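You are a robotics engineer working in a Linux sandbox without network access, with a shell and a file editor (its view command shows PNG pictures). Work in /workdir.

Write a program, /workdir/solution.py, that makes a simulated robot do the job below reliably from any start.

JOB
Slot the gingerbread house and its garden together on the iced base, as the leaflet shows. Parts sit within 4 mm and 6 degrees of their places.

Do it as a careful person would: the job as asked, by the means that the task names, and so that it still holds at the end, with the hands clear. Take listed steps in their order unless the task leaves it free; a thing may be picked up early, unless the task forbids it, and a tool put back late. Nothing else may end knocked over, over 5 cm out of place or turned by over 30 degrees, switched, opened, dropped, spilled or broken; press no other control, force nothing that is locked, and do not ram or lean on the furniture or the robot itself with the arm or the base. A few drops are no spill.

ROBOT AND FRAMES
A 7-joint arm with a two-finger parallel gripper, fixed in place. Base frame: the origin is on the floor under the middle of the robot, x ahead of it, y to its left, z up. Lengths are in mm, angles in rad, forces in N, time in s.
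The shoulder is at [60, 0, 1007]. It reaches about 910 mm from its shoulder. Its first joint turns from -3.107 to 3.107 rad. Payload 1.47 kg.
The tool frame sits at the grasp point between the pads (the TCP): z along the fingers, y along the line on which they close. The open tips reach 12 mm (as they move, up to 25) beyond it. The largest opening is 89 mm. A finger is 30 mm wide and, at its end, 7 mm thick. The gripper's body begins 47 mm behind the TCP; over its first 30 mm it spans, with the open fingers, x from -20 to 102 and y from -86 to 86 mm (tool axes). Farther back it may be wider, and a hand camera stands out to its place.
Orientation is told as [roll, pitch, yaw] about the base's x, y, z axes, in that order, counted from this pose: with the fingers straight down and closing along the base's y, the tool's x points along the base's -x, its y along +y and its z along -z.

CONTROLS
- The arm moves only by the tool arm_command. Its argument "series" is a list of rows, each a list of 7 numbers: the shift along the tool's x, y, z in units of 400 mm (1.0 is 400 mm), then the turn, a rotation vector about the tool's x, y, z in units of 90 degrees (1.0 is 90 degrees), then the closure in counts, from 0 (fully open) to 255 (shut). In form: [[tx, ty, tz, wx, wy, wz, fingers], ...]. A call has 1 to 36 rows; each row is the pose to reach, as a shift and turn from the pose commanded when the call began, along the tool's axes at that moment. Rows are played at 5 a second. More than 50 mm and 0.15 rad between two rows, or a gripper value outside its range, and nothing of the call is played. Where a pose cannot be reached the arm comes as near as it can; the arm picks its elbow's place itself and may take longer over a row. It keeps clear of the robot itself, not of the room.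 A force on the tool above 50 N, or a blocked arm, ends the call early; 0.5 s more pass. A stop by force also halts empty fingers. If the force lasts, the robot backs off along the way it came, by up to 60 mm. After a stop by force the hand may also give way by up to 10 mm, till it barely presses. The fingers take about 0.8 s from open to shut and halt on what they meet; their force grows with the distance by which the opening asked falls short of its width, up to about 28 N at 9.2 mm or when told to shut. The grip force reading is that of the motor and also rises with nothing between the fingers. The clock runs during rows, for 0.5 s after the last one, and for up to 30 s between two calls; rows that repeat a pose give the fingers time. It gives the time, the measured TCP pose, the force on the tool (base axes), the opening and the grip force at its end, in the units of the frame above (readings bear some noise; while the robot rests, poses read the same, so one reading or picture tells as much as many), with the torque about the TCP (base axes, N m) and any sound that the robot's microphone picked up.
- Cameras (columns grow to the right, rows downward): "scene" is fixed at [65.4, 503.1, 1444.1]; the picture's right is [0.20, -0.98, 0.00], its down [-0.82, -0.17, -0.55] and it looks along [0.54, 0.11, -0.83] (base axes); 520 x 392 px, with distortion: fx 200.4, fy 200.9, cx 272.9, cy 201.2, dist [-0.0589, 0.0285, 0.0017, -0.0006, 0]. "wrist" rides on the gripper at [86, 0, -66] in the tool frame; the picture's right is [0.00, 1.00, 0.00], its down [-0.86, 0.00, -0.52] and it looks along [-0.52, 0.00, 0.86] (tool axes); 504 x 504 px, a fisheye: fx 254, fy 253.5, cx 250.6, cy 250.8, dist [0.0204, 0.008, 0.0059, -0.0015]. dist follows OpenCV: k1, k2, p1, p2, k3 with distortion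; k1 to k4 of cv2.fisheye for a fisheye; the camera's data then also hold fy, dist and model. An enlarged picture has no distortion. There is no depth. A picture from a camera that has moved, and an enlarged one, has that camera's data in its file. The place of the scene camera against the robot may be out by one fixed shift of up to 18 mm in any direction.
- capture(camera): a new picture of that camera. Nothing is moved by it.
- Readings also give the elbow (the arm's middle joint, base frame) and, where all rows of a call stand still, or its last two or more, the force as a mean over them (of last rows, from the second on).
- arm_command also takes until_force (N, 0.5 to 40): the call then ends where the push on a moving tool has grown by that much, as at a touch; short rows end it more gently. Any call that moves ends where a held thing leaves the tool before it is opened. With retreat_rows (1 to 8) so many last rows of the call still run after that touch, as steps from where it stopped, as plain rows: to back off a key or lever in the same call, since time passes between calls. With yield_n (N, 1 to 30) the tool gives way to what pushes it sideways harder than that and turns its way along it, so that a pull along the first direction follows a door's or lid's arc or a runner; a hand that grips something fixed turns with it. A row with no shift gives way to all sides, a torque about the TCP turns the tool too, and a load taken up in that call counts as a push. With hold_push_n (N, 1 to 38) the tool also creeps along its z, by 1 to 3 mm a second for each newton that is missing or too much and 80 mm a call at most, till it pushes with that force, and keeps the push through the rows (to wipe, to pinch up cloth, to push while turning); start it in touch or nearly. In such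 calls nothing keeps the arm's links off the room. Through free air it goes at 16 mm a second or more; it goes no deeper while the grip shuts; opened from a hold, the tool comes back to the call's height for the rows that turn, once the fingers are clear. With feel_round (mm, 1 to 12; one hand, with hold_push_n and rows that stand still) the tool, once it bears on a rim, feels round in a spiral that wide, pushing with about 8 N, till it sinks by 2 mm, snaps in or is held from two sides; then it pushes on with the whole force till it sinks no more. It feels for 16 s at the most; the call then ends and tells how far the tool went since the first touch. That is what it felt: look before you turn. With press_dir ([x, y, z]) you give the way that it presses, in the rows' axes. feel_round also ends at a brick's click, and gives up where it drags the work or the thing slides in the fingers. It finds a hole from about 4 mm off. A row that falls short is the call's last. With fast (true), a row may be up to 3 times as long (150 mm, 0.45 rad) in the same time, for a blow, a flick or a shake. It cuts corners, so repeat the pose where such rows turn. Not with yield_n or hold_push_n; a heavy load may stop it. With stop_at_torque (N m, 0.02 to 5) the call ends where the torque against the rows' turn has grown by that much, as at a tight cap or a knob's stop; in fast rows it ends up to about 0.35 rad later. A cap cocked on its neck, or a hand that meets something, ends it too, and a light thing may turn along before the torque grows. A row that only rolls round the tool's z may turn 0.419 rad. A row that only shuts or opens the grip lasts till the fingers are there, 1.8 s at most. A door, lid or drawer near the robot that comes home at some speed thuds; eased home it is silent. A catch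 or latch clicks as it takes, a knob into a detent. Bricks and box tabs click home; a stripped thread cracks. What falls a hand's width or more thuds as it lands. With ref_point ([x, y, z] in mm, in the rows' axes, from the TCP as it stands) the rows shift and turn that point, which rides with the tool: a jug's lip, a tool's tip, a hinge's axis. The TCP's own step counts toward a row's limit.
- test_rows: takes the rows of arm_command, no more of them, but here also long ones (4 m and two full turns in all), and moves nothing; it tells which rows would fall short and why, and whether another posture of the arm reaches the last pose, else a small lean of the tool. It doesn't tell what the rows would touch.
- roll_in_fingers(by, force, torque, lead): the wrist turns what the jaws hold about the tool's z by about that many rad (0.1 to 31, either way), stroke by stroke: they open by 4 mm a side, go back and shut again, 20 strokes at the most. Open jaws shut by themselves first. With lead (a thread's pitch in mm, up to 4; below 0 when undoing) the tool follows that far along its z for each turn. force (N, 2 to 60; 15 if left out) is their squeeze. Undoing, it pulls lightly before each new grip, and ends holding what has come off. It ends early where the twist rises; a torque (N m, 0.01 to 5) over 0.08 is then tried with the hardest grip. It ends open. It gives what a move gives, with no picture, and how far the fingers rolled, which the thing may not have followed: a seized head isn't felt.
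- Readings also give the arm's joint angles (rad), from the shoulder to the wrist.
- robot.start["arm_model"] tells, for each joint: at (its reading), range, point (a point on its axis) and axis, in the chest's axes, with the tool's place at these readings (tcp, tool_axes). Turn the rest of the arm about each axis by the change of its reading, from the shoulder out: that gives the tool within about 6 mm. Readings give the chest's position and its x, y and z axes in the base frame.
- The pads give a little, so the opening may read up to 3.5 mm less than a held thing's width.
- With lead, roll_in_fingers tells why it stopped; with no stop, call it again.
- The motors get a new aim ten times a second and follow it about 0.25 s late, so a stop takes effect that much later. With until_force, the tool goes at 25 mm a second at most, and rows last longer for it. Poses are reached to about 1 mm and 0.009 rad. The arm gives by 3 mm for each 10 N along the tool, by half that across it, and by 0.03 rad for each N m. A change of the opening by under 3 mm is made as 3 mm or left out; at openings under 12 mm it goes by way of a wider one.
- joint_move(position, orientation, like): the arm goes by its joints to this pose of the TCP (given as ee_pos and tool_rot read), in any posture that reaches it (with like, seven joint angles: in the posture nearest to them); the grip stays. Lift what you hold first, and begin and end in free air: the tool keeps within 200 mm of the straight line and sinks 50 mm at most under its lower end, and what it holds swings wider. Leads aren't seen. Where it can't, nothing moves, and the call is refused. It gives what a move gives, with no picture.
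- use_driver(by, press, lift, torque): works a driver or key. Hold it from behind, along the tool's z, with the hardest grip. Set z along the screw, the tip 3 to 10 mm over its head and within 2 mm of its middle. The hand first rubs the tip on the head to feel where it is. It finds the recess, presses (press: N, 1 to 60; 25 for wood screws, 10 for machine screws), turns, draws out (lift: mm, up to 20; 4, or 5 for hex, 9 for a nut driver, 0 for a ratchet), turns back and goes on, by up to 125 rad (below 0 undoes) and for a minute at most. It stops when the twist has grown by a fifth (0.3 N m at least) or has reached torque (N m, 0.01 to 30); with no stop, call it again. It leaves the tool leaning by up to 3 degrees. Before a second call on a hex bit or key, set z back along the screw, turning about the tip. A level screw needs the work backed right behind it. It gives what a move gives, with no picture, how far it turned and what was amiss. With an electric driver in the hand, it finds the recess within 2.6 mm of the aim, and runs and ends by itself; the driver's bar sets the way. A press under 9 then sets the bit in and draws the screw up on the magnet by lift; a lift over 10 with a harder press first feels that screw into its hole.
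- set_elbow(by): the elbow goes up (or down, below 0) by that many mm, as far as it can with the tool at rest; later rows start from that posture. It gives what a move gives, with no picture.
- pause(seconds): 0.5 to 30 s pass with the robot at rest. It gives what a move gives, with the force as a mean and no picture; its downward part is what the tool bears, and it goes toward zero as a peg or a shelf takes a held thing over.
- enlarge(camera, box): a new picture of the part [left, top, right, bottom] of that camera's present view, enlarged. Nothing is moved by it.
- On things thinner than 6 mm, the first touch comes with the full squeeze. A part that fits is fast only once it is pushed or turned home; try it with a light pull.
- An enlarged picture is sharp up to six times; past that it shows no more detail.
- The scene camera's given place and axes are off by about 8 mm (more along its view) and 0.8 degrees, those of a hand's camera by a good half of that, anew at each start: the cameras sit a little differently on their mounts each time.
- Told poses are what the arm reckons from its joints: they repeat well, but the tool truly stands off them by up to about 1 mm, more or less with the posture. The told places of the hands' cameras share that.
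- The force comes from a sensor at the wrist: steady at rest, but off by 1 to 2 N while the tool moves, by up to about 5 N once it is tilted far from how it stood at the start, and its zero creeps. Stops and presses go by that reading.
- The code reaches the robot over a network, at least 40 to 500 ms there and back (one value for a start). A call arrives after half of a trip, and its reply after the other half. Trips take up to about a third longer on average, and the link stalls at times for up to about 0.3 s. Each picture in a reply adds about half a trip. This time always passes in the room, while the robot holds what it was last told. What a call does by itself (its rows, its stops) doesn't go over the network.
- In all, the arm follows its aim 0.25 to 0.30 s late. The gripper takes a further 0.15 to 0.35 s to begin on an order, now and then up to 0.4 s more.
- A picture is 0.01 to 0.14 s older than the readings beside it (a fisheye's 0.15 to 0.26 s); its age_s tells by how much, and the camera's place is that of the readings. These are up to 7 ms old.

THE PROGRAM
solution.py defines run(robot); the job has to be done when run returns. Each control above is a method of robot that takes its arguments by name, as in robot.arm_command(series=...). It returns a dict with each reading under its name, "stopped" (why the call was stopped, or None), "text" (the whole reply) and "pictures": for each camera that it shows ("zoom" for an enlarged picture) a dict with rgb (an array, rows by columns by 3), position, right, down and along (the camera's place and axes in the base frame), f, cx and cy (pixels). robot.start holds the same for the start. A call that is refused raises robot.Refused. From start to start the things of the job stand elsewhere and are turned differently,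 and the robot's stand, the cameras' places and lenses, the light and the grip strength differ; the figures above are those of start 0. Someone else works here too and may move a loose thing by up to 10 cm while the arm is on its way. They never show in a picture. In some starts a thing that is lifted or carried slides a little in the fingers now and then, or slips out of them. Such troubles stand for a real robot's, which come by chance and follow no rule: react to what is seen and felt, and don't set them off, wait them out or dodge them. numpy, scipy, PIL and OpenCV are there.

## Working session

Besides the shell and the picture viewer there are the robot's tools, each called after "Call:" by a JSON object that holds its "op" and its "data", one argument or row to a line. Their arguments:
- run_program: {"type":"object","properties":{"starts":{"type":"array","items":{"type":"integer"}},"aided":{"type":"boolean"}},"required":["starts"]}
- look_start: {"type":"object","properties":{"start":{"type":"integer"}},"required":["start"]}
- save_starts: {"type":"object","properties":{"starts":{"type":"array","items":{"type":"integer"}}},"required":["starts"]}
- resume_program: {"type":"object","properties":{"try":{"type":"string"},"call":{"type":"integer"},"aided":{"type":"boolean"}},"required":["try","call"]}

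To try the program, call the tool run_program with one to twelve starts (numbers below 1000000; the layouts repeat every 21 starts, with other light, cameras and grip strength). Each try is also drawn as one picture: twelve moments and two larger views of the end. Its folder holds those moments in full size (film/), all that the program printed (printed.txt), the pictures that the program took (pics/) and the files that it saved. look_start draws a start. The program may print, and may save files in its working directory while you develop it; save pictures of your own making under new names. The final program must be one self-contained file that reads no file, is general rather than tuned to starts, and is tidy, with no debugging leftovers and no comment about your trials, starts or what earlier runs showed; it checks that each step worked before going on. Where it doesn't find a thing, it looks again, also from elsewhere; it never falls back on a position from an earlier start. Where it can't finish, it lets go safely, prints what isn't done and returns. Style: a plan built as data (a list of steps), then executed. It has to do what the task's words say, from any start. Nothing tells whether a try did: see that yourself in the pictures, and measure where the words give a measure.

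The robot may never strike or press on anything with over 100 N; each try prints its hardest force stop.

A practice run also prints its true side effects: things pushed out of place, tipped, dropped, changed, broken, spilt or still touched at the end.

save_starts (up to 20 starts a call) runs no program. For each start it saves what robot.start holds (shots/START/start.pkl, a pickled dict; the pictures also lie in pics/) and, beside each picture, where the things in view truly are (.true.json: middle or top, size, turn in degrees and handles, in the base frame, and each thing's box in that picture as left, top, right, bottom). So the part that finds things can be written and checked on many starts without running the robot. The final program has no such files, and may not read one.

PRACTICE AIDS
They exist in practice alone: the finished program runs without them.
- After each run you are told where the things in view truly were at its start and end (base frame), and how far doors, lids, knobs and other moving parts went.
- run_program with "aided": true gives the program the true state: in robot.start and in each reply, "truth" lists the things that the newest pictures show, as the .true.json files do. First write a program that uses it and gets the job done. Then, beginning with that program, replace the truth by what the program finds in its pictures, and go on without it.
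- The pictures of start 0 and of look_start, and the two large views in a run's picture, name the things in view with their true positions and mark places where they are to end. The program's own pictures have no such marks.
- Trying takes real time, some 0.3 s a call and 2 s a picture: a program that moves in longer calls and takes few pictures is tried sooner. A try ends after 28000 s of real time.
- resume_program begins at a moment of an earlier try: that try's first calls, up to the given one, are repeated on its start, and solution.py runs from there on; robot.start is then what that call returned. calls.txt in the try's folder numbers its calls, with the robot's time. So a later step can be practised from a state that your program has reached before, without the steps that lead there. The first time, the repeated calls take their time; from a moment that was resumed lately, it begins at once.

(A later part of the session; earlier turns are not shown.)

```bash
cd /workdir && cat src/45_search.py src/50_arm.py
```

```text
# ---------------------------------------------------------------------------------------------
# Finding things from afar by their colours
# ---------------------------------------------------------------------------------------------

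TABLE_HEIGHT = 740.0
CELL = 4.0
MAP = np.stack(np.meshgrid(np.arange(-350, 1150, CELL), np.arange(-900, 1100, CELL), indexing="ij"), -1)


def plane(height):
    return np.concatenate([MAP, np.full(MAP.shape[:2] + (1,), height)], -1)


def marks(colour, weight, points, height=0.0, frame=np.eye(4)):
    """Points of a thing, counted from the table, that should show a colour (or not, by the weight)."""
    points = np.array(points, float)
    if points.shape[1] == 2:
        points = np.c_[points, np.zeros(len(points))]
    return [(colour, weight / len(points), point) for point in carry(shift(z=height) @ frame, points)]


def both_sides(points):
    return list(points) + [(-point[0], *point[1:]) for point in points if point[0]]


BASE_BLANKS = both_sides([(0, 40), (20, 25), (20, 55), (80, 20), (80, 70), (115, 15), (65, -30), (65, -60),
                          (20, -80), (0, 97), (120, -68)]) + [(112, 70)]
BASE_MARKS = (marks(INK, 1.6, both_sides([(45, y) for y in (-8, 20, 40, 60, 88)] + [(0, 0), (25, 0), (0, 80), (25, 80)]
                                         + [(x, -94) for x in (52, 78, 104)] + [(102, -35), (92, -35), (102, -45)]
                                         + [(0, -32 - 21 * k) for k in range(4)]) + [(-112, 70)], BOARD)
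              + marks(INK, -1.6, BASE_BLANKS, BOARD) + marks(WHITE, 0.3, BASE_BLANKS, BOARD))
RACK_BLANKS = both_sides(list(product((20, 66, 110), (-30, -90, -150, -210))) + [(60, -240), (115, -240)])
RACK_MARKS = (marks(INK, 1.6, both_sides(list(product((20, 66, 112), (0, -60)))
                                         + [(34, -120), (100, -120), (45, -180), (87, -180), (0, -235)]), BOARD)
              + marks(INK, -1.6, RACK_BLANKS, BOARD) + marks(WHITE, 0.3, RACK_BLANKS, BOARD))
FULL_RACK_MARKS = (marks(BROWN, 0.3, both_sides([(x, y, 60) for x in (40, 66, 92) for y in (0, -60)]), 0)
                   + marks(BROWN, 0.15, both_sides([(x, -180, 35) for x in (45, 66, 87)]))
                   + marks(DARK_GREEN, 0.3, [(x + dx, -120, 35) for x in (-100, -34) for dx in (-10, 10)])
                   + marks(LIGHT_GREEN, 0.3, [(x + dx, -120, 35) for x in (100, 34) for dx in (-10, 10)])
                   + marks(WHITE, 0.1, both_sides([(0, -180), (60, -240), (115, -240), (120, -200)]), BOARD))
TRAY_MARKS = (marks(MINT, 0.6, both_sides([(125, y) for y in (70, 0, -80, -150, -205)] + [(0, 70), (0, 0), (60, -205)]),
                    BOARD)
              + marks(MINT, -0.6, both_sides([(150, y) for y in (60, -70, -200)] + [(90, 98), (90, -234)]), BOARD))
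FULL_TRAY_MARKS = (TRAY_MARKS + marks(MINT, -0.4, both_sides(list(product((30, 98), (-48, 0, 48)))), BOARD)
                   + marks(BROWN, 0.4, both_sides(list(product((64,), (-54, -24, 24, 54)))), BOARD + THICK))
LEAFLET_BLANKS = [(-100, 65), (-95, 35), (25, 65), (55, 45), (185, 50), (185, 20), (175, 285), (-165, 248), (190, 240),
                  (125, 235), (-105, 145), (-50, 145), (30, 20)]
LEAFLET_MARKS = (marks(INK, 1.6, [(x, 287) for x in range(-185, 100, 40)]
                       + [(-78, 232), (0, 228), (83, 232), (181, 205), (-152, 145), (-78, 112), (7, 145), (88, 145),
                          (173, 150), (-155, 55), (-30, 68), (-35, 55), (108, 62), (132, 62)], frame=LEANING)
                 + marks(INK, -1.6, LEAFLET_BLANKS, frame=LEANING) + marks(WHITE, 0.3, LEAFLET_BLANKS, frame=LEANING))


def colour_map(view, colour, height, ink_width):
    """How much each cell of a level plane shows a colour, and whether it is in view."""
    places = view.project(plane(height))
    pixels = view.sample(places)
    if colour == INK:
        brightness = pixels.min(-1)
        paper = cv2.morphologyEx(brightness, cv2.MORPH_CLOSE, np.ones((int(ink_width / CELL),) * 2))
        like = (1 - brightness / (paper + 0.02)) * ramp(paper, 0.35, 0.55)
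    else:
        like = likeness(colour, pixels)
    seen = view.shows(places) & (view.sample(places, view.cover([view.hand], 2)) == 0)
    return np.float32([like * seen, seen])


def vote(views, pattern, table, ink_width=24.0, blur=3.0, near=None):
    """The spot on the table, anywhere or near a pose, where a pattern of marks fits the views best, and how well."""
    maps, rim, best = {}, 85, (-np.inf, None)
    for colour, z in {(colour, round(point[2] / 10) * 10) for colour, _, point in pattern}:
        like, seen = sum(colour_map(view, colour, table + z, ink_width) for view in views)
        maps[colour, z] = np.pad(cv2.GaussianBlur(like / np.maximum(seen, 1), None, blur / CELL), rim)
    rows, columns = MAP.shape[:2]
    yaws, beyond = np.arange(0, 360, 3) * DEG, np.zeros((rows, columns), bool)
    if near is not None:
        yaws, beyond = bearing(near[:, 0]) + np.arange(-30, 31, 2) * DEG, np.linalg.norm(MAP - near[:2, 3], axis=2) > 160
    for yaw in yaws:
        score = -np.float32(beyond)
        cells = np.round(carry(turn(Z, yaw), [point for _, _, point in pattern])[:, :2] / CELL).astype(int) + rim
        for (colour, weight, point), (i, j) in zip(pattern, cells):
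            score += np.float32(weight) * maps[colour, round(point[2] / 10) * 10][i:i + rows, j:j + columns]
        if score.max() > best[0]:
            best = score.max(), spot(*MAP[np.unravel_index(score.argmax(), score.shape)], table, yaw)
    return best


def corners_and_curves(view, hidden, height):
    """How much each cell of a level plane shows edges that run in several directions, and whether it is in view."""
    places = view.project(plane(height))
    seen = cv2.erode(np.uint8(view.shows(places, 8) & (view.sample(places, hidden) == 0)), np.ones((3, 3)))
    slopes = np.array(np.gradient(np.log(view.sample(places) + 0.15), axis=(0, 1)))
    along, across = slopes * (seen / np.maximum(np.sqrt((slopes ** 2).sum((0, 3))) / 0.35, 1))[..., None]
    a, b, c, seen = (cv2.GaussianBlur(np.float32(image), None, 14 / CELL) for image in
                     ((along * along).sum(2), (along * across).sum(2), (across * across).sum(2), seen))
    return np.array([np.sqrt(np.maximum((a + c) / 2 - np.hypot((a - c) / 2, b), 0)), seen])


@lru_cache(maxsize=None)
def skin_of(shape):
    """Points spread over the skin of a shape, with their normals and colours. From afar a cane is reddish all over."""
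    points = np.random.default_rng(0).uniform(shape.low - 1, shape.high + 1, (60000, 3))
    points = points[np.abs(shape.distance(points)) < 0.4][:160]
    nearest = np.argmin([solid.distance(points, 3) + 0.3 * (solid.colour == PLAIN) for solid in shape.solids], 0)
    colours = np.array([RED if shape is CANE else solid.colour for solid in shape.solids])[nearest]
    slopes = [shape.distance(points + step) - shape.distance(points - step) for step in 0.6 * np.eye(3)]
    return np.float32(points), np.float32(unit(np.stack(slopes, -1))), np.minimum(colours, WHITE)


class Sheet:
    """What a view shows round a point: a lost part's colours, where nothing known explains them, and borders."""

    CELL, HALF = 1.5, 110

    def __init__(self, view, shape, near, known):
        eye = view.pose[:3, 3]
        sight, self.distance = unit(near - eye), np.linalg.norm(near - eye)
        right = unit(np.cross(sight, view.pose[:3, 1]))
        self.frame, self.shape = pose(np.c_[right, np.cross(sight, right), sight], eye), shape
        steps = np.arange(-self.HALF, self.HALF + 1) * self.CELL
        points = carry(self.frame, np.stack(np.meshgrid(steps, steps, self.distance, indexing="ij"), -1)[:, :, 0])
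        places = view.project(points)
        depth, expected = (column.reshape(len(steps), -1) for column in view.trace(points.reshape(-1, 3), known))
        seen = view.shows(places, 6) & (view.sample(places, view.cover([view.hand], 2)) == 0)
        seen[[0, -1]] = seen[:, [0, -1]] = False
        self.depth = np.float32(minimum_filter(depth * (unit(points - eye) @ sight), 3) + 3)
        pixels = view.sample(places, cv2.GaussianBlur(view.pixels, None, 1))
        self.evidence = np.zeros((WHITE + 1,) + seen.shape, np.float32)
        for colour in set(skin_of(shape)[2]) - {WHITE}:
            looks_like = (PINK, BROWN) if shape is CANE else (colour,)
            like = minimum_filter(maximum_filter(likeness(looks_like[0], pixels), 5), 3)
            like -= grey_opening(np.maximum(like, ~seen), int(2 * shape.radius / self.CELL))
            explained = maximum_filter(np.isin(expected, (colour, PLAIN, *looks_like)), 3)
            self.evidence[colour] = np.clip(2 * like - 1, shape.gloss - 1, np.where(explained, 0.15, 1)) * seen
        slopes = np.array(np.gradient(np.log(pixels + 0.1), axis=(0, 1)))
        strength = np.sqrt((slopes ** 2).sum((0, 3))) + 1e-6
        square = np.linalg.norm(np.tensordot(circle(1, count=16)[:8], slopes, 1), axis=3) / strength
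        borders = np.float32(ramp(strength, 0.03, 0.3) * square ** 6 * seen)
        self.borders = (borders - uniform_filter(borders, (1, 9, 9))) * shape.clarity ** 2

    def cells(self, points):
        """Where points in the sheet's frame are seen, and whether they are in the open."""
        cells = points[..., :2] * (self.distance / self.CELL / np.maximum(points[..., 2:], 1)) + (self.HALF + 0.5)
        i, j = np.moveaxis(cells.astype(int).clip(0, 2 * self.HALF), -1, 0)
        return i, j, points[..., 2] < self.depth[i, j]

    def speaks_for(self, points):
        i, j, clear = self.cells(carry(inverse(self.frame), points))
        return self.evidence[list(set(skin_of(self.shape)[2]) - {WHITE})].max(0)[i, j] * clear

    def agreement(self, poses):
        """How well the part, at each of the poses, shows its colours and has borders along its outline."""
        points, normals, colours = skin_of(self.shape)
        poses = np.float32(inverse(self.frame) @ poses)
        points, normals = carry_many(poses, points), normals @ poses[:, :3, :3].transpose(0, 2, 1)
        facing = -(normals @ np.float32(unit(points[:, 0]))[..., None])[..., 0]
        sectors = np.round(np.arctan2(normals[..., 1], normals[..., 0]) * (8 / np.pi)).astype(int) % 8
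        i, j, clear = self.cells(points)
        return (clear * (self.evidence[colours, i, j] * np.maximum(facing, 0)
                         + 2 * self.borders[sectors, i, j] * np.maximum(1 - 3 * np.abs(facing), 0))).mean(1)


def likely_poses(sheets, kind, near, relief, slots):
    """The poses of a part that best explain the sheets: some at rest on level ground, and some turned any way.

    The relief holds the height of the ground in each cell of the map, and slots tells where it has one.
    """
    rng, shape, count = np.random.default_rng(0), kind.shape, 20000
    middle, skin = shift(*shape.centre), skin_of(shape)[0]
    cloud = rng.uniform((*near[:2] - 150, relief.min()), (*near[:2] + 150, relief.min() + 150), (10 * count, 3))
    says = np.array([sheet.speaks_for(cloud) for sheet in sheets], float)
    coloured = np.exp(2.5 * says.sum(0)) * (says.max(0) > 0) + 1e-9
    close = np.exp(-np.sum((cloud - near) ** 2, 1) / 25 ** 2)
    seeds = rng.choice(cloud, count, p=0.75 * coloured / coloured.sum() + 0.25 * close / close.sum())
    level = rng.choice([turn(Z, yaw * DEG) @ stood(shape, rest) for yaw in range(0, 360, 5) for rest in kind.rests], count)
    askew = np.tile(np.eye(4), (count, 1, 1))
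    askew[:, :3, :3] = Rotation.from_quat(rng.normal(size=(count, 4))).as_matrix()

    def cells(points):
        i, j = np.moveaxis(np.round((points[..., :2] - MAP[0, 0]) / CELL).astype(int), -1, 0)
        return i.clip(0, len(MAP) - 1), j.clip(0, MAP.shape[1] - 1)

    def scores(poses):
        if len(poses) > 400:
            return np.concatenate([scores(batch) for batch in np.array_split(poses, len(poses) // 400 + 1)])
        points = carry_many(poses, skin[::4] - shape.centre)
        heights = points[..., 2] - relief[cells(points)]
        return (sum(sheet.agreement(poses @ inverse(middle)) for sheet in sheets)
                - 2 * np.mean(heights < -3 - STOCK_DEPTH * slots[cells(points)], 1) - 0.15 * ramp(heights.min(1), 6, 15))

    found = []
    for poses, free, wanted in ((level, np.array([1, 1, 0, 0, 0, 1]), 4), (askew, np.ones(6), 5)):
        touching = carry_many(poses, rng.choice(skin, (count, 1)))[:, 0]
        poses[:, :3, 3] += (seeds - touching) * free[:3]
        poses = poses @ middle
        poses[:, 2, 3] += relief[cells(poses[:, :3, 3])] * (1 - free[2])
        poses = poses[np.argsort(-scores(poses))[:200]]
        for size in np.geomspace(1, 0.1, 14):
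            steps = rng.normal(size=(len(poses), 24, 6)) * free * size * freedom(0.15 * shape.radius, 14)
            steps[:, 0] = 0
            tries = poses[:, None].repeat(24, 1)
            tries[..., :3, :3] = (Rotation.from_rotvec(steps[..., 3:].reshape(-1, 3)).as_matrix().reshape(-1, 24, 3, 3)
                                  @ tries[..., :3, :3])
            tries[..., :3, 3] += steps[..., :3]
            poses = tries[np.arange(len(poses)), scores(tries.reshape(-1, 4, 4)).reshape(-1, 24).argmax(1)]
        best = []
        for T in poses[np.argsort(-scores(poses))] @ inverse(middle):
            outline = carry(T, shape.points[::10])
            if all(shape.distance(carry(inverse(other), outline), 20).max() > 0.15 * shape.radius for other in best):
                best.append(T)
            if len(best) == wanted:
                break
        found += best
    return found


def grey_gains(pixels):
    """The gains that make the bright, pale ones among these pixels grey."""
    pixels = pixels.reshape(-1, 3).astype(float)
    pale = pixels[(pixels.max(1) < 250) & (np.ptp(pixels, axis=1) < 0.3 * pixels.max(1))]
    if len(pale) < 20:
        return np.ones(3)
    bright = pale[pale.sum(1) >= np.percentile(pale.sum(1), 70)]
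    colour = np.median(bright / bright.mean(1, keepdims=True), axis=0)
    return colour.mean() / colour


# ---------------------------------------------------------------------------------------------
# The arm
# ---------------------------------------------------------------------------------------------

FINGERS_DOWN = pose(np.diag([-1.0, 1.0, -1.0]))


class Trouble(Exception):
    """A step didn't go as planned."""


class Kinematics:
    """Forward and inverse kinematics, for many postures at once."""

    def __init__(self, start):
        model = start["arm_model"]
        chest = pose(np.array(start["chest axes"]).T, start["chest position"])
        self.zero = np.array(model["at"])
        self.low, self.high = np.array(model["range"]).T + [[0.15], [-0.15]]
        self.low[0], self.high[0] = -2.3, 2.3
        self.points = carry(chest, model["point"])
        self.axes = unit(np.array(model["axis"]) @ chest[:3, :3].T)
        self.tool = pose(Rotation.from_matrix(chest[:3, :3] @ np.array(model["tool_axes"]).T).as_matrix(),
                         carry(chest, model["tcp"]))

    def forward(self, joints):
        turns = Rotation.from_rotvec((self.axes * (joints - self.zero)[..., None]).reshape(-1, 3))
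        turns = turns.as_matrix().reshape(-1, 7, 3, 3)
        R, t = np.tile(np.eye(3), (len(joints), 1, 1)), np.zeros((len(joints), 3))
        points, axes = [], []
        for k in range(7):
            points.append(R @ self.points[k] + t)
            axes.append(R @ self.axes[k])
            R = R @ turns[:, k]
            t = points[-1] - R @ self.points[k]
        return R @ self.tool[:3, 3] + t, R @ self.tool[:3, :3], np.stack(points, 1), np.stack(axes, 1)

    def solve(self, poses, joints):
        """Postures for the poses, found from the given ones, and by how much each misses."""
        for k in range(30):
            tcp, axes_of_tool, points, axes = self.forward(joints)
            turns = Rotation.from_matrix(poses[:, :3, :3] @ axes_of_tool.transpose(0, 2, 1)).as_rotvec()
            error = np.concatenate([poses[:, :3, 3] - tcp, 200 * turns], 1)
            miss = np.linalg.norm(error, axis=1)
            loose = ((joints > self.low) & (joints < self.high)) | (k % 4 == 0)
            J = np.concatenate([np.cross(axes, tcp[:, None] - points), 200 * axes], 2)
            J *= (loose * (1, 1, 0.3, 1, 1, 1, 1))[..., None]
            damped = J.transpose(0, 2, 1) @ J + (20 + 5 * miss)[:, None, None] * np.eye(6)
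            step = (J @ np.linalg.solve(damped, error[..., None]))[..., 0] * (1, 1, 0.3, 1, 1, 1, 1)
            step *= np.minimum(1, 0.6 / (np.abs(step).max(1, keepdims=True) + 1e-9))
            joints = np.clip(joints + step, self.low, self.high)
        return joints, miss

    def outward(self, point):
        return unit((point - self.points[1]) * (1, 1, 0))

    def swivel(self, joints):
        """How far the elbow is swung away from its highest place."""
        shoulder, elbow, wrist = self.forward(joints[None])[2][0, 1::2]
        upright, arm = (unit(np.cross(wrist - shoulder, v)) for v in (Z, elbow - shoulder))
        return np.arccos(np.clip(upright @ arm, -1, 1))

    def stretch(self, poses):
        """How far the wrist has to be from the shoulder, at least, for each pose."""
        wrist = carry(inverse(self.tool), self.points[5])
        shoulder = ((self.points[1] - poses[..., :3, 3])[..., None, :] @ poses[..., :3, :3])[..., 0, :]
        return np.hypot(np.linalg.norm(shoulder[..., :2], axis=-1) - np.hypot(*wrist[:2]), shoulder[..., 2] - wrist[2])

    def strain(self, poses):
        """What it costs to reach that far: infinite where out of reach."""
        stretch = self.stretch(poses)
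        return np.where(stretch < 642, 4 * ramp(stretch, 610, 645) ** 2, np.inf)

    def postures(self, poses):
        """The elbow-up posture for each pose, and how awkward it is: infinite where out of reach."""
        poses = np.reshape(poses, (-1, 4, 4))
        seeds = np.tile([0, 0.3, 0, 1.6, 0, 1.2, 0], (len(poses), 3, 1))
        seeds[..., 0] = bearing(self.outward(poses[:, :3, 3]).T)[:, None]
        seeds[..., 6] = (-2.1, 0, 2.1)
        joints, miss = self.solve(poses.repeat(3, 0), seeds.reshape(-1, 7))
        awkward = (2 * ramp(np.abs(joints[:, 6]), 2.5, 2.9) + 3 * ramp(-joints[:, 5], -0.6, -0.2)
                   + 4 * (joints[:, 5] < 0.15) + 2 * ramp(np.abs(joints[:, 4]), 1.0, 2.0) + joints[:, 2] ** 2)
        awkward = np.where(miss < 2, awkward, np.inf).reshape(-1, 3) + self.strain(poses)[:, None]
        return joints.reshape(-1, 3, 7)[np.arange(len(poses)), awkward.argmin(1)], awkward.min(1)


def tool_turn(yaw, lean=0.0, towards=0.0):
    """The tool with its camera side to the bearing yaw and its fingers leaning towards another."""
    return turn((np.sin(towards), -np.cos(towards), 0), lean) @ turn(Z, yaw + np.pi) @ FINGERS_DOWN


def yaw_and_lean(T):
    """Splits the tool's turn into a yaw and a lean that follows it, as a rotation vector."""
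    lean = unit(np.cross(-Z, T[:3, 2])) * np.arccos(np.clip(-T[2, 2], -1, 1))
    return bearing((turn(lean, -1) @ T)[:3, 0]), lean


def steps_through(poses, step, swing):
    """The poses after the first, filled in and thinned out to even steps of at most that size."""
    moves = np.array([between(A, B) for A, B in zip(poses, poses[1:])])
    sizes = np.maximum(np.linalg.norm(moves[:, :3], axis=1) / step, np.linalg.norm(moves[:, 3:], axis=1) / swing)
    ends = np.cumsum(sizes + 1e-9)
    steps = []
    for along in np.linspace(0, ends[-1], int(np.ceil(ends[-1])) + 1)[1:]:
        k = min(np.searchsorted(ends, along), len(ends) - 1)
        steps.append(poses[k] @ twist(moves[k] * (1 - (ends[k] - along) / (sizes[k] + 1e-9))))
    return steps


class Arm:
    """Commands the robot and keeps its latest readings.

    Rows count from the pose last commanded, about which the readings scatter. That pose, the aim,
    is reckoned from the rows sent and from the mean of the readings since the last long move. The
    hand camera's pictures tell the tool's pose a little differently, and all poses go by them.
    """

    def __init__(self, robot):
        self.robot, self.kinematics, self.tool = robot, Kinematics(robot.start), Frame(np.eye(4))
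        self.offset = np.eye(4)
        self.take(robot.start)
        self.closure = self.counts(self.opening)

    @property
    def pose(self):
        return self.tool.local

    def take(self, reply, aim=None):
        angles, position = reply["tool_rot"], reply["ee_pos"]
        self.reading = pose(Rotation.from_euler("xyz", angles).as_matrix(), position) @ FINGERS_DOWN
        self.tool.local = self.reading @ self.offset
        self.wrench = np.array([reply["ft_force"], 1000 * np.array(reply["ft_torque"])])
        self.joints, self.opening = np.array(reply["joint angles"]), reply["gripper_width"]
        self.stopped, self.grip_force = reply.get("stopped"), reply["grip_force"]
        if aim is None or self.stopped or apart(aim, self.aim)[0] > 20 or apart(aim, self.pose)[0] > 2:
            self.aim, self.readings = self.pose, 1
        else:
            self.readings = min(self.readings + 1, 4)
            self.aim = aim @ twist(between(aim, self.pose) / self.readings)

    def sighted(self, T):
        """Takes up the tool's pose as a picture tells it."""
        offset = inverse(self.reading) @ T
        self.aim, self.offset, self.tool.local = self.aim @ inverse(self.offset) @ offset, offset, T

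    @staticmethod
    def counts(opening):
        return int(np.interp(opening, [0, 22.4, 30, 47.3, 88.8], [255, 190, 170, 120, 0]))

    def send(self, poses, **options):
        """One call with a row for each pose. Tells whether nothing stopped it."""
        scale = np.r_[[400] * 3, [np.pi / 2] * 3]
        rows = [(between(self.aim, T) / scale).tolist() + [self.closure] for T in poses]
        self.take(self.robot.arm_command(series=rows, **options), poses[-1])
        return not self.stopped

    def follow(self, poses, step=36.0, swing=0.12, **options):
        """Goes through the poses and comes to rest. Tells whether it got to the last one."""
        poses = list(poses)
        while poses:
            poses = steps_through([self.aim] + poses, step, swing)
            far = [apart(self.aim, T)[1] > 2.6 or apart(self.aim, T)[0] > 395 for T in poses[:34]] + [True]
            rows, poses = poses[:far.index(True)], poses[far.index(True):]
            if not self.send(rows + rows[-1:] * (0 if poses else 2), **options):
                return False
            if apart(self.pose, rows[-1])[0] > 8:
                return False
        return True

    def settle(self, T, away):
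        """Goes to a pose close by. The arm ignores tiny steps, so it comes to it from a little way off."""
        aside = shift(*(2.5 * away)) @ T @ turn(T[:3, :3].T @ away, 1.25 * DEG)
        return self.send(steps_through([self.aim, aside], 8, 0.05) + [aside, T, T, T])

    def fingers(self, opening):
        self.closure = self.counts(opening)
        aim, readings = self.aim, self.readings
        if self.send([aim]):
            self.aim, self.readings = aim, readings

    def holds(self, width):
        """Tells whether the fingers press on something of about that width."""
        return self.grip_force > 1 and max(3, width - 4.5) < self.opening < width + 2.5 and "left" not in str(self.stopped)

    def raise_elbow(self):
        with suppress(self.robot.Refused):
            self.take(self.robot.set_elbow(by=300))

    def is_tangled(self):
        return self.joints[5] < 0.1 or np.abs(self.joints[[0, 4]]).max() > 2.45

    def jump(self, T, joints):
        """Goes to the pose by the joints. Tells whether it got there."""
        angles = Rotation.from_matrix((T @ FINGERS_DOWN)[:3, :3]).as_euler("xyz")
        try:
            self.take(self.robot.joint_move(position=T[:3, 3].tolist(), orientation=angles.tolist(),
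                                            like=joints.tolist()))
        except self.robot.Refused:
            return False
        return apart(self.pose, T)[0] < 5

    def sweep(self, start, goal, windings):
        """Poses round the robot from the start to the goal, with whole turns added to the tool's yaw."""
        centre = self.kinematics.points[1] * (1, 1, 0)
        ends = []
        for T in (start, goal):
            x, y, z = T[:3, 3] - centre
            yaw, lean = yaw_and_lean(T)
            ends.append([np.hypot(x, y), np.arctan2(y, x), z, yaw, *lean])
        ends[1][3] = ends[0][3] + wrap(ends[1][3] - ends[0][3]) + 2 * np.pi * windings
        return [spot(*(centre + (radius * np.cos(angle), radius * np.sin(angle), z))) @ turn(lean, 1) @ tool_turn(yaw)
                for radius, angle, z, yaw, *lean in np.linspace(*ends, 25)]

    def windings(self, goal, joints):
        """The whole turns to add to the tool's yaw, so that the wrist ends as in that posture."""
        tcp, axes, _, _ = self.kinematics.forward(np.linspace(self.joints, joints, 30))
        yaws = np.unwrap([yaw_and_lean(pose(R, p))[0] for R, p in zip(axes, tcp)])
        return round((yaws[-1] - yaws[0] - wrap(yaw_and_lean(goal)[0] - yaw_and_lean(self.pose)[0])) / (2 * np.pi))
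```

```bash
cd /workdir && cat src/60_plan.py src/65_grips.py
```

```text
# ---------------------------------------------------------------------------------------------
# The plan
# ---------------------------------------------------------------------------------------------

# A pinch: the point between the pads, the line on which they close, the width, and what it costs.
# One that skims takes a part that lies flat, with the pads' corners just over the ground.
Pinch = namedtuple("Pinch", "point axis width cost skims", defaults=(0, False))
Step = namedtuple("Step", "kind label place entry board stock")

AS_IS = (np.eye(4),)
EITHER_WAY = (np.eye(4), turn(Z, np.pi))
ON_A_FACE = (UPRIGHT, UPRIGHT.T)
ON_AN_END = (turn(Y, np.pi / 2), turn(Y, -np.pi / 2))
ROLLED = tuple(turn(X, 98 * DEG) @ turn(Z, angle * DEG) for angle in range(0, 360, 15))
FIRMLY = 8.0


def flips(group, point):
    """The turns of a symmetry group about a point."""
    return np.array([shift(*point) @ pose(R) @ shift(*-point) for R in Rotation.create_group(group).as_matrix()])


def rocked(axis, degrees):
    """A part's move as it tips in its slot."""
    return shift(z=DEPTH / 2) @ turn(axis, degrees * DEG) @ shift(z=-DEPTH / 2)


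class Kind:
    """What is alike in the parts of one kind.

    rests: how it may be turned where it lies on level ground
    stances: how it may be turned where it is stood in a spare slot, to be gripped anew
    squeeze: how far past its width the fingers are told to close, for gingerbread dents
    window: by how much it may miss its place, along its x and y, and still go in
    slack, wobble: how far it can shift, and turn about its axes, where it stands in stock
    sway: by how many degrees it may be tilted when it hasn't gone in right
    lean: by how many degrees its own weight tips it to its +x, till the hole stops it
    lookalikes: the moves after which it looks much as before
    """

    def __init__(self, shape, symmetries, pinches, rests=ON_A_FACE, stances=(), squeeze=4.6, window=(0.8, 0.5),
                 slack=2, wobble=(4, 0.05, 2), sway=4, lean=0, lookalikes=None):
        self.shape, self.symmetries, self.pinches = shape, symmetries, pinches
        self.rests, self.stances, self.squeeze, self.window = rests, stances, squeeze, window
        self.settles = rocked(Y, lean)
        self.lookalikes = flips("D2", shape.centre) if lookalikes is None else lookalikes
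        self.play, self.misfit = freedom((slack, slack, 0.05), wobble), freedom(2, (sway, sway, 4))


class Place(Frame):
    """Where a part is set, along z. The stance is its pose there.

    entry: how far over the place it first meets what takes it, or 0 where it is just set down
    """

    def __init__(self, T, board, entry, window=(2, 2), stance=np.eye(4)):
        self.put(T, board)
        self.entry, self.window, self.stance = entry, np.array(window), stance

    def goal(self, offset=(0, 0), level=0.0):
        return self.pose @ shift(*offset, level) @ self.stance


class Part(Body):
    """A part of the kit, with the step that puts it in its place."""

    def __init__(self, step, local, parent=None):
        super().__init__(step.label, step.kind.shape, local, parent)
        self.kind, self.step, self.puts, self.rounds, self.vain_grips = step.kind, step, 0, 0, []

    @property
    def middle(self):
        return carry(self.pose, self.shape.centre)

    def error(self, base):
        """How far the part's middle is from its place, and by what angle it is turned from it."""
        middle, place = shift(*self.shape.centre), base.pose @ self.step.place @ self.kind.settles
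        return min((apart(place @ T @ middle, self.pose @ middle) for T in self.kind.symmetries),
                   key=lambda error: error[1])

    def level_side(self):
        """The way that is up if the part is all but level, as it may lie on the ground; else None."""
        up = max((self.pose[:3, :3] @ rest[2, :3] for rest in self.kind.rests), key=lambda up: up[2])
        return up if up[2] > np.cos(4 * DEG) else None


class Hold(Frame):
    """Where a part is pinched: y across the pads, and z towards what is up at the part's goal."""

    def __init__(self, tool, part, transfer, origin):
        up = unit((transfer.place.goal() @ transfer.grip)[2, :3] * (1, 0, 1))
        tip = fingertip(transfer.width)
        pads = np.array(list(product(range(-15, 16), [transfer.width / 2], tip - np.arange(20))))
        gaps = part.shape.distance(carry(transfer.grip, pads), 20)
        super().__init__(pose(np.c_[np.cross(Y, up), Y, up], pads[gaps < gaps.min() + 1].mean(0) * (1, 0, 1)), tool)
        self.first, self.width, self.origin, self.place = self.local, transfer.width, origin, transfer.place
        self.flat = transfer.width < THICK + 3 and abs(transfer.grip[1, 1]) > 0.9
        self.lay_level, self.measured, self.felt = part.level_side() is not None, False, False
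        self.skims = self.lay_level and part.kind.rests is ON_A_FACE
        part.local, part.parent = inverse(transfer.grip @ self.local), self

    def play(self, slid):
        """How far the part may be off in the fingers.

        The pads keep a flat one parallel. It may have been taken off centre, and later a touch may turn it.
        """
        if not self.flat:
            return freedom((0.4 if self.skims else 1.5, 0.4, 0.02), 1.5 if self.measured else 0.7)
        if slid:
            return freedom((2, 0.4, 0.5 if self.felt else 4), (0.15, 2, 0.15))
        along, deep, turned = (0.1, 0.1, 1.5) if self.measured else (1.5, 0.5, 0.2)
        return freedom((along, 0.4, deep), (0.15, turned, 0.15))

    def likeliest(self):
        return self.first @ twist(between(self.first, self.local) * (self.flat, 0, 1, 0, self.flat, 0))

    def let_out(self, depth):
        """Takes in that the part reaches that much farther down than it seemed to."""
        self.local, self.felt = self.first @ shift(z=between(self.first, self.local)[2] - depth), True


def by_faces(shape, width=THICK, pitch=5):
    """Pinches across the faces of a flat part."""
    points = np.array(list(product(np.arange(-60, 61, pitch), [0], np.arange(2, 108, 3))), float)
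    return [Pinch(point, Y, width) for point in points[shape.distance(points, 9) < 8]]


def by_edges(width, xs, zs, degrees=0):
    """Pinches across the edges of a flat part, on a line that slopes down to its +x by that angle."""
    return [Pinch(np.array([x, 0.0, z]), turn(Y, degrees * DEG)[:3, 0], width, 3, True) for x, z in product(xs, zs)]


def round_about(heights, width, angles=range(0, 180, 15), cost=0):
    """Pinches across the z axis of a round part."""
    return [Pinch(Z * z, turn(Z, angle * DEG)[:3, 0], width, cost) for z in heights for angle in angles]


TREE_TIPS = by_edges(54, [0], [12]) + by_edges(45.4, [0], [31]) + by_edges(34.8, [0], [49])
GABLE_TABS = by_edges(TAB, [39.1], [83.4], 40) + by_edges(TAB, [-39.1], [83.4], -40)

WALLS = Kind(WALL, EITHER_WAY, by_faces(WALL) + by_edges(62, (-50, -25, 0, 25, 50), [31], 90), stances=ON_AN_END)
DOORS = Kind(DOOR, EITHER_WAY, by_faces(DOOR) + by_edges(30, [0], (15, 25, 31)), stances=AS_IS, squeeze=FIRMLY)
GABLES = Kind(GABLE, EITHER_WAY, by_faces(GABLE) + GABLE_TABS)
SNOWMEN = Kind(SNOWMAN, AS_IS, round_about([38], 22.6, range(-30, 31, 15)) + round_about([16.5], 30),
               AS_IS + ROLLED, squeeze=FIRMLY, window=(0.65, 0.65), wobble=0.3)
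ROOFS = Kind(ROOF, EITHER_WAY, round_about([13], 18, [0]) + round_about([13], 18, range(15, 180, 15), 9), AS_IS,
             squeeze=4, window=(2, 0.8), wobble=(0.05, 0.05, 4), lookalikes=flips("D2", THICK / 2 * Z))
CHIMNEYS = Kind(CHIMNEY, EITHER_WAY, round_about([30], 31.2, [0]) + round_about([30], 27.2, [90]),
                AS_IS + ON_A_FACE + ON_AN_END + (turn(X, np.pi),), squeeze=4, window=(2, 2), wobble=(0.05, 0.05, 4),
                sway=0.3, lookalikes=flips("O", CHIMNEY.centre))
DARK_TREES = Kind(DARK_TREE, EITHER_WAY, by_faces(DARK_TREE) + TREE_TIPS, stances=AS_IS)
LIGHT_TREES = Kind(LIGHT_TREE, EITHER_WAY, by_faces(LIGHT_TREE) + TREE_TIPS, stances=AS_IS)
CANES = Kind(CANE, AS_IS, by_faces(CANE, 8) + by_edges(8, [0], (24, 28, 32, 35, 38)), squeeze=FIRMLY,
             window=(0.45, 0.45), slack=0.5, wobble=(1.5, 0.5, 10), lean=5.5,
             lookalikes=np.concatenate([shift(z=z) @ flips("D12", 26 * Z) for z in (-8, 0, 8)]))
FENCES = Kind(FENCE, EITHER_WAY, by_faces(FENCE) + by_edges(70, [0], (15, 26)) + by_edges(36.4, (-28, 0, 28), [18.2], 90),
              stances=ON_AN_END)


def in_slot(x, y, degrees=0):
    return spot(x, y, -DEPTH, degrees * DEG)


def in_stock(x, y):
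    return shift(x, y, -STOCK_DEPTH)


def in_hole(x, y):
    return in_stock(x, y) @ turn(Y, 2 * DEG)


def on_slope(side):
    return shift(35.8 * side, 40, 69.8) @ turn(Y, SLOPE * side)


# The leaflet's steps. Places are in the base's frame, the entry is how far over its place a part
# first meets what takes it, and the stock is where the kit holds the part.
PLAN = [
    Step(WALLS, "left side wall", in_slot(-45, 40, 90), DEPTH, "rack", in_stock(66, -60)),
    Step(WALLS, "right side wall", in_slot(45, 40, 90), DEPTH, "rack", in_stock(-66, -60)),
    Step(DOORS, "door", in_slot(0, -12), DEPTH, "rack", in_stock(0, -235)),
    Step(GABLES, "back gable", in_slot(0, 80), 62, "rack", in_stock(66, 0)),
    Step(GABLES, "front gable", in_slot(0, 0), 62, "rack", in_stock(-66, 0)),
    Step(SNOWMEN, "snowman", in_slot(-112, 70), DEPTH, None, None),
    Step(ROOFS, "left roof panel", on_slope(-1), 11, "tray", shift(-64)),
    Step(ROOFS, "right roof panel", on_slope(1), 11, "tray", shift(64)),
    Step(CHIMNEYS, "chimney", shift(0, 40, 96.9), 0, "tray", shift(0, -177)),
    Step(DARK_TREES, "left dark tree half", in_slot(-102, -35), DEPTH, "rack", in_stock(-34, -120)),
    Step(DARK_TREES, "right dark tree half", in_slot(102, -35), DEPTH, "rack", in_stock(-100, -120)),
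    Step(LIGHT_TREES, "left light tree half", in_slot(-102, -35, 90), 66, "rack", in_stock(34, -120)),
    Step(LIGHT_TREES, "right light tree half", in_slot(102, -35, 90), 66, "rack", in_stock(100, -120)),
    Step(CANES, "left candy cane", in_slot(-34, -58, 180), DEPTH, "tray", in_hole(-95.7, -113)),
    Step(CANES, "right candy cane", in_slot(34, -58), DEPTH, "tray", in_hole(-35.7, -113)),
    Step(FENCES, "left fence", in_slot(-78, -94), DEPTH, "rack", in_stock(66, -180)),
    Step(FENCES, "right fence", in_slot(78, -94), DEPTH, "rack", in_stock(-66, -180)),
]


def propped(x, angle):
    """The foot and the stance of a flat part that leans, at that slope, on the front end of a side wall."""
    return shift(x, -16 - (53 * np.cos(angle) + 3.5) / np.sin(angle)), turn(X, angle - np.pi / 2) @ shift(y=-THICK / 2)


SPARE_SLOTS = [step.place for step in PLAN if step.kind is FENCES]
PROPS = [propped(x, degrees * DEG) for degrees in (55, 45, 65, 38) for x in (45, -45)]


# ---------------------------------------------------------------------------------------------
# Choosing a grip
# ---------------------------------------------------------------------------------------------

# A transfer: the tool's pose on the part, the part's width there, and the place to which it is to go.
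Transfer = namedtuple("Transfer", "grip width place cost")

STANDOFF = 45.0
PAD = 15.0


def gap_for(width):
    """The opening with which the fingers pass a part of that width."""
    return int(min(89, width + 10))


def grip_costs(shape, poses, pinch):
    """How poorly the pads hold a shape from each of the tool's poses: infinite where they can't."""
    cell, width = 1.5 if pinch.skims else 3, pinch.width
    pads = np.array(list(product(np.arange(cell / 2 - PAD, PAD, cell), (-0.5, 0.5), -np.arange(1.2, 38, cell))))
    points = pads * (1, width, 1) + Z * fingertip(width)
    touched = carry_many(poses, points)
    gaps = shape.distance(touched)
    touch = (gaps < 1.0) * (1 if pinch.skims else ramp(-pads[:, 2], -1, 12))
    area = cell ** 2 * np.minimum(touch[:, pads[:, 1] < 0].sum(1), touch[:, pads[:, 1] > 0].sum(1))
    share = touch / (touch.sum(1, keepdims=True) + 1e-9)
    lever = np.abs((share * touched[..., 0]).sum(1) - shape.points[:, 0].mean())
    part = carry_many(np.linalg.inv(poses), shape.points[::8])
    unfit = (hand(gap_for(width))[1].distance(part).min(1) < 1) | (gaps.min(1) < -0.6) | (area < 4 * cell)
    return (2 * np.log(900 / np.clip(area, 1, 900)) + lever / 20 + np.abs(share @ points[:, 0]) / 15
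            + 1.5 * ramp(-part[..., 0].mean(1), 0, 15) + np.where(unfit, np.inf, 0))


def approaches(shape, pinch):
    """The tool's poses, in the part's frame, that make the pinch."""
    point, axis, width = pinch[:3]
    if pinch.skims:
        frames = [pose(np.c_[np.cross(side * axis, down), side * axis, down], point + (shape.high[1] - 0.5 + more) * down)
                  for side in (1, -1) for down in (Y, -Y) for more in (0, 5)]
        leans = [shift(x) @ turn(Y, angle * DEG) @ shift(np.sign(angle) * PAD)
                 for angle in range(-65, 66, 5) if abs(angle) > 10 for x in (-2, 0, 2)]
        moves = leans + [shift(x) for x in (-10.5, -5, 0, 5, 10.5)]
    else:
        across = unit(np.cross(axis, -Z if abs(axis[2]) < 0.9 else X))
        frames = [pose(np.c_[side * across, side * axis, np.cross(across, axis)], point) for side in (1, -1)]
        bites = [(0, 12)] if width < 10 else list(product((-10, -5, 0, 5, 10), (2, 5, 8, 12, 16, 20)))
        moves = [turn(Y, angle * DEG) @ shift(-offset, 0, bite) for angle in range(0, 360, 10) for offset, bite in bites]
    return (np.array(frames)[:, None] @ np.array(moves) @ shift(z=-fingertip(width))).reshape(-1, 4, 4)


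@lru_cache(maxsize=None)
def grips_of(kind):
    """Every way to hold a part: the tool's poses in the part's frame, the widths and the costs."""
    found = []
    for pinch in kind.pinches:
        poses = approaches(kind.shape, pinch)
        costs = pinch.cost + grip_costs(kind.shape, poses, pinch)
        found.append([column[costs < np.inf] for column in (poses, np.full(len(poses), float(pinch.width)), costs)])
    return [np.concatenate(column) for column in zip(*found)]


def lean_of(poses):
    return np.arccos(np.clip(-poses[..., 2, 2], -1, 1))


def leaning(poses):
    """What it costs to lean the hand so."""
    return np.where(lean_of(poses) < 66 * DEG, (lean_of(poses) / (32 * DEG)) ** 2, np.inf)


def crowding(room):
    """What it costs to pass things with so little room."""
    return np.where(room < 1.5, np.inf, 3 * ramp(-room, -6, -1.5) ** 2)


def repeating(poses, vain):
    """What it costs to come with the fingers much as they came in vain before."""
    offsets = np.linalg.norm(poses[:, :3, 2:] - vain[:3, 2:], axis=1)
    return 8 * ramp(-offsets @ (40, 1), -30, -8)


def stubbing(poses, width, bodies, least):
    """Infinite where a fingertip would have less than that room as it closes on that width."""
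    corners = np.array(list(product((-PAD, 0, PAD), (-1, 1), (0, -10))))
    tips = carry_many(poses, np.concatenate([corners * (1, opening / 2 + 4, 1) + Z * fingertip(opening)
                                             for opening in (width, gap_for(width))]))
    middle, stubbed = tips.mean((0, 1)), np.zeros(len(poses), bool)
    for body in bodies:
        if body.shape.distance(carry(inverse(body.pose), [middle]), 200)[0] < 200:
            stubbed |= body.shape.distance(carry(inverse(body.pose), tips), 2).min(1) < least
    return np.where(stubbed, np.inf, 0)


def choose_transfer(kinematics, part, places, scenery, limit):
    """The best grip, under a limit of cost, that takes the part from where it is to one of the places, or None.

    At a part that lies loose the fingertips may all but touch the ground. A tab gives too poor a hold
    to slot a gable in.
    """
    grips, widths, own_costs = grips_of(part.kind)
    others, alone = [body for body in scenery if body is not part], [Body("", part.shape, np.eye(4))]
    best = Transfer(None, None, None, limit)
    for place, width in product(places, np.unique(widths)):
        if place.parent and width == TAB:
            continue
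        fingers = hand(gap_for(width))[1]
        ends, loose = (part.pose, place.goal()), (part.parent is None, place.parent is None)
        raised = (shift(z=25) @ part.pose, place.goal(level=place.entry + 10))
        eased = [shift(z=3 * lies) @ T for T, lies in zip(ends, loose)]
        quick = [lambda g: sum(leaning(T @ g) for T in ends),
                 lambda g: sum(np.maximum(kinematics.strain(T @ g), kinematics.strain(U @ g))
                               for T, U in zip(ends, raised))]
        quick += [lambda g, T=T: repeating(part.pose @ g, T) for T in part.vain_grips]
        quick += [lambda g, T=T, lies=lies: stubbing(T @ g, width, others, 0 if lies else 1.5)
                  for T, lies in zip(ends, loose)]
        thorough = [lambda g: crowding(3 * clearance(fingers, g, alone, 2))]
        thorough += [lambda g, T=T: crowding(clearance(fingers, T @ g, others, 6)) for T in eased]
        thorough += [lambda g, T=T: kinematics.postures(T @ g)[1] - kinematics.strain(T @ g) for T in ends]
        thorough += [lambda g, T=T, back=back: crowding(2 * clearance(fingers, T @ g @ shift(z=-back), others, 3))
                     for T in ends for back in (STANDOFF / 2, STANDOFF)]
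        costs = own_costs.copy()

        def sift(rest, checks):
            for check in checks:
                if len(rest):
                    costs[rest] += check(grips[rest])
                    rest = rest[costs[rest] < best.cost]
            return rest[np.argsort(costs[rest])]

        hopeful = sift(np.flatnonzero((widths == width) & (costs < best.cost)), quick)[:1500]
        for batch in np.array_split(hopeful, len(hopeful) // 25 + 1):
            for k in sift(batch[costs[batch] < best.cost], thorough)[:1]:
                best = Transfer(grips[k], width, place, costs[k])
    return best if best.place else None


class Planner:
    """Chooses where a part goes next: to its place or, where no grip suits both ends, somewhere on the way."""

    EASY, AWKWARD, TIPS_APART = 3.0, 30.0, 16

    def __init__(self, scene):
        self.scene, self.base, self.kinematics = scene, scene.base, scene.mover.kinematics

    def best(self, part, places, limit=np.inf):
        return choose_transfer(self.kinematics, part, places, self.scene.bodies, limit)

    def best_from(self, T, part, places, limit=np.inf):
        """The best transfer if the part lay loose at another pose."""
        before = part.local, part.parent
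        part.put(T)
        transfer = self.best(part, places, limit)
        part.local, part.parent = before
        return transfer

    def is_free(self, part, place):
        others = [other for other in self.scene.parts if other is not part and other in self.scene.bodies]
        return clearance(part.shape, place.goal(), others, 4)[0] > 3

    def own_places(self, part, turns=None):
        step, kind = part.step, part.kind
        return [Place(self.base.pose @ step.place @ T, self.base, step.entry, kind.window) for T in turns or kind.symmetries]

    def spare_places(self, part):
        """Where the part can stand to be gripped anew: turned round in its own hole, propped up, or in a spare slot."""
        if part.kind in (SNOWMEN, CANES):
            angles = sorted([*range(-150, 0, 30), *range(30, 181, 30)], key=abs)
            places = self.own_places(part, [turn(Z, angle * DEG) for angle in angles])
        elif part.kind is GABLES:
            places = [Place(self.base.pose @ foot, None, 0, stance=stance @ T)
                      for (foot, stance), T in product(PROPS, EITHER_WAY)]
        else:
            places = [Place(self.base.pose @ slot @ T, self.base, DEPTH, (4, 0.5), stood(part.shape, stance))
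                      for slot, T, stance in product(SPARE_SLOTS, EITHER_WAY, part.kind.stances)]
        return [place for place in places if self.is_free(part, place)]

    def onward(self, part):
        """The transfer to the part's place, or the one to a spare place if the two legs cost less."""
        own = self.own_places(part)
        best = self.best(part, own)
        least = best.cost if best else np.inf
        for k, place in enumerate(self.spare_places(part) if part.parent is None else []):
            first = self.best(part, [place], least - self.EASY)
            if first:
                second = self.best_from(place.goal() @ part.kind.settles, part, own, least - first.cost)
                total = first.cost + (second.cost if second else self.AWKWARD + k)
                if total < least:
                    best, least = first, total
        return best

    def clearings(self, part):
        """Points on the boards with room for the part, the roomiest first."""
        others = [body for body in self.scene.bodies if body is not part and isinstance(body, Part)]
        points = np.concatenate([carry(board.pose, [
            (x, y, 0) for x, y in product(*np.linspace(board.shape.low + 40, board.shape.high - 40, 9).T[:2])])
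            for board in self.scene.boards.values()])
        room = np.min([body.shape.distance(carry(inverse(body.pose), points + 5 * Z), 20)
                       + ramp(np.linalg.norm(points - body.middle, axis=1) - body.shape.radius, 0, 100) * 100
                       for body in others], 0)
        score = room - 0.1 * np.linalg.norm(points - part.middle, axis=1) - 0.3 * np.abs(
            np.linalg.norm(points[:, :2] - self.kinematics.points[1, :2], axis=1) - 480)
        chosen = []
        for point in points[np.argsort(-score)]:
            if all(np.linalg.norm(point - other) > 70 for other in chosen):
                chosen.append(point)
        return chosen[:6]

    def aside(self, part):
        """A transfer that lays the part down somewhere clear, so that it can go on from there."""
        fallback, rests = None, sorted(part.kind.rests, key=lambda rest: -rest[2, :3] @ part.pose[2, :3])
        for point, rest in product(self.clearings(part), rests[:6]):
            inward = bearing(-self.kinematics.outward(point))
            top = rest[:3, 0 if part.kind is WALLS else 2]
            for angle in (0, 30, -30, 60, -60, 90, -90, 180):
                place = Place(spot(*point, inward - bearing(top) + angle * DEG), None, 0, stance=stood(part.shape, rest))
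                transfer = self.best(part, [place]) if self.is_free(part, place) else None
                if transfer and self.would_go_on(part, place.goal()):
                    return transfer
                fallback = fallback or transfer
        return fallback

    def would_go_on(self, part, T):
        return self.best_from(T, part, self.own_places(part) + self.spare_places(part)) is not None

    def can_be_taken(self, part, T):
        return self.best_from(T, part, [Place(T, None, 0)]) is not None

    def slide(self, part):
        """How to slide a part that lies flat, under the fingertips, to where it can be gripped; or None."""
        if part.parent or part.level_side() is None or part.kind is SNOWMEN:
            return None
        boards, floor = self.scene.boards.values(), carry(part.pose, part.shape.points)[:, 2].min()
        things = [body for body in self.scene.bodies if body is not part and around(body, 0)[:, 2].max() > floor + 3]
        moves = np.concatenate([circle(radius, count=32) for radius in (12, 24, 40, 65, 100, 140)])
        goals = np.array([shift(*move) @ part.pose for move in moves])
        middles = carry_many(goals, part.shape.centre[None])[:, 0]
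        under = (middles * (1, 1, 0) + (floor - 2) * Z)[:, None] + np.c_[circle(15, count=6), np.zeros(6)]
        borne = np.any([body.shape.distance(carry(inverse(body.pose), under), 9).max(1) < 4.5
                        for body in [self.scene.table, *boards]], 0)
        astray = np.min([board.shape.distance(carry(inverse(board.pose), middles), 300) for board in boards], 0)
        reach = np.linalg.norm(middles[:, :2] - self.kinematics.points[1, :2], axis=1)
        costs = (np.linalg.norm(moves, axis=1) / 10 + astray / 8 + 30 * ramp(reach, 620, 820)
                 - clearance(part.shape, goals, things, 20) + np.where(borne, 0, np.inf))
        room, found = min(clearance(part.shape, part.pose, things, 1)[0], 1) - 0.8, []
        for k in np.argsort(costs)[:np.isfinite(costs).sum()]:
            way = np.array(steps_through([part.pose, goals[k]], 8, 0.1))
            grip = self.press(part, way) if clearance(part.shape, way, things, 1).min() > room else None
            if grip is not None:
                found.append(Transfer(grip, self.TIPS_APART, Place(goals[k], None, 0), costs[k]))
                if self.can_be_taken(part, goals[k]):
                    return found[-1]
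                if len(found) == 20:
                    break
        return found[0] if found else None

    def press(self, part, way):
        """The tool's pose on a flat part, with the fingertips on it, from which it can follow a way; or None."""
        top = carry(part.pose, part.shape.points)[:, 2].max()
        spots = [part.middle + part.pose[:3, :3] @ (x, 0, z) for x, z in product((-30, -15, 0, 15, 30), repeat=2)]
        spots = [point for point in spots if np.array_equal(point, part.middle) or part.shape.distance(
            carry(inverse(part.pose), point + np.c_[circle(12, count=6), np.zeros(6)])).max() < 0]
        poses = np.array([shift(x, y, top) @ tool_turn(yaw * DEG) @ turn(Y, lean * DEG)
                          @ shift(np.sign(lean) * PAD, 0, -fingertip(self.TIPS_APART))
                          for x, y, _ in spots for yaw in range(0, 360, 15) for lean in (0, 20, -20, 40, -40)])
        grips, others = inverse(part.pose) @ poses, [body for body in self.scene.bodies if body is not part]
        costs = leaning(poses) + np.linalg.norm(poses[:, :2, 3] - part.middle[:2], axis=1) / 30
        costs += np.maximum(self.kinematics.strain(shift(z=25) @ poses), self.kinematics.strain(way[-1] @ grips))
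        for k in np.argsort(costs)[:min(200, np.isfinite(costs).sum())]:
            path = np.r_[[poses[k] @ shift(z=-STANDOFF), poses[k]], way[::-1] @ grips[k]]
            if all(clearance(hand(self.TIPS_APART)[1], T, others, 4)[0] > 3.5 for T in path):
                if self.kinematics.postures(path[1:3])[1].max() < 6:
                    return grips[k]
        return None
```

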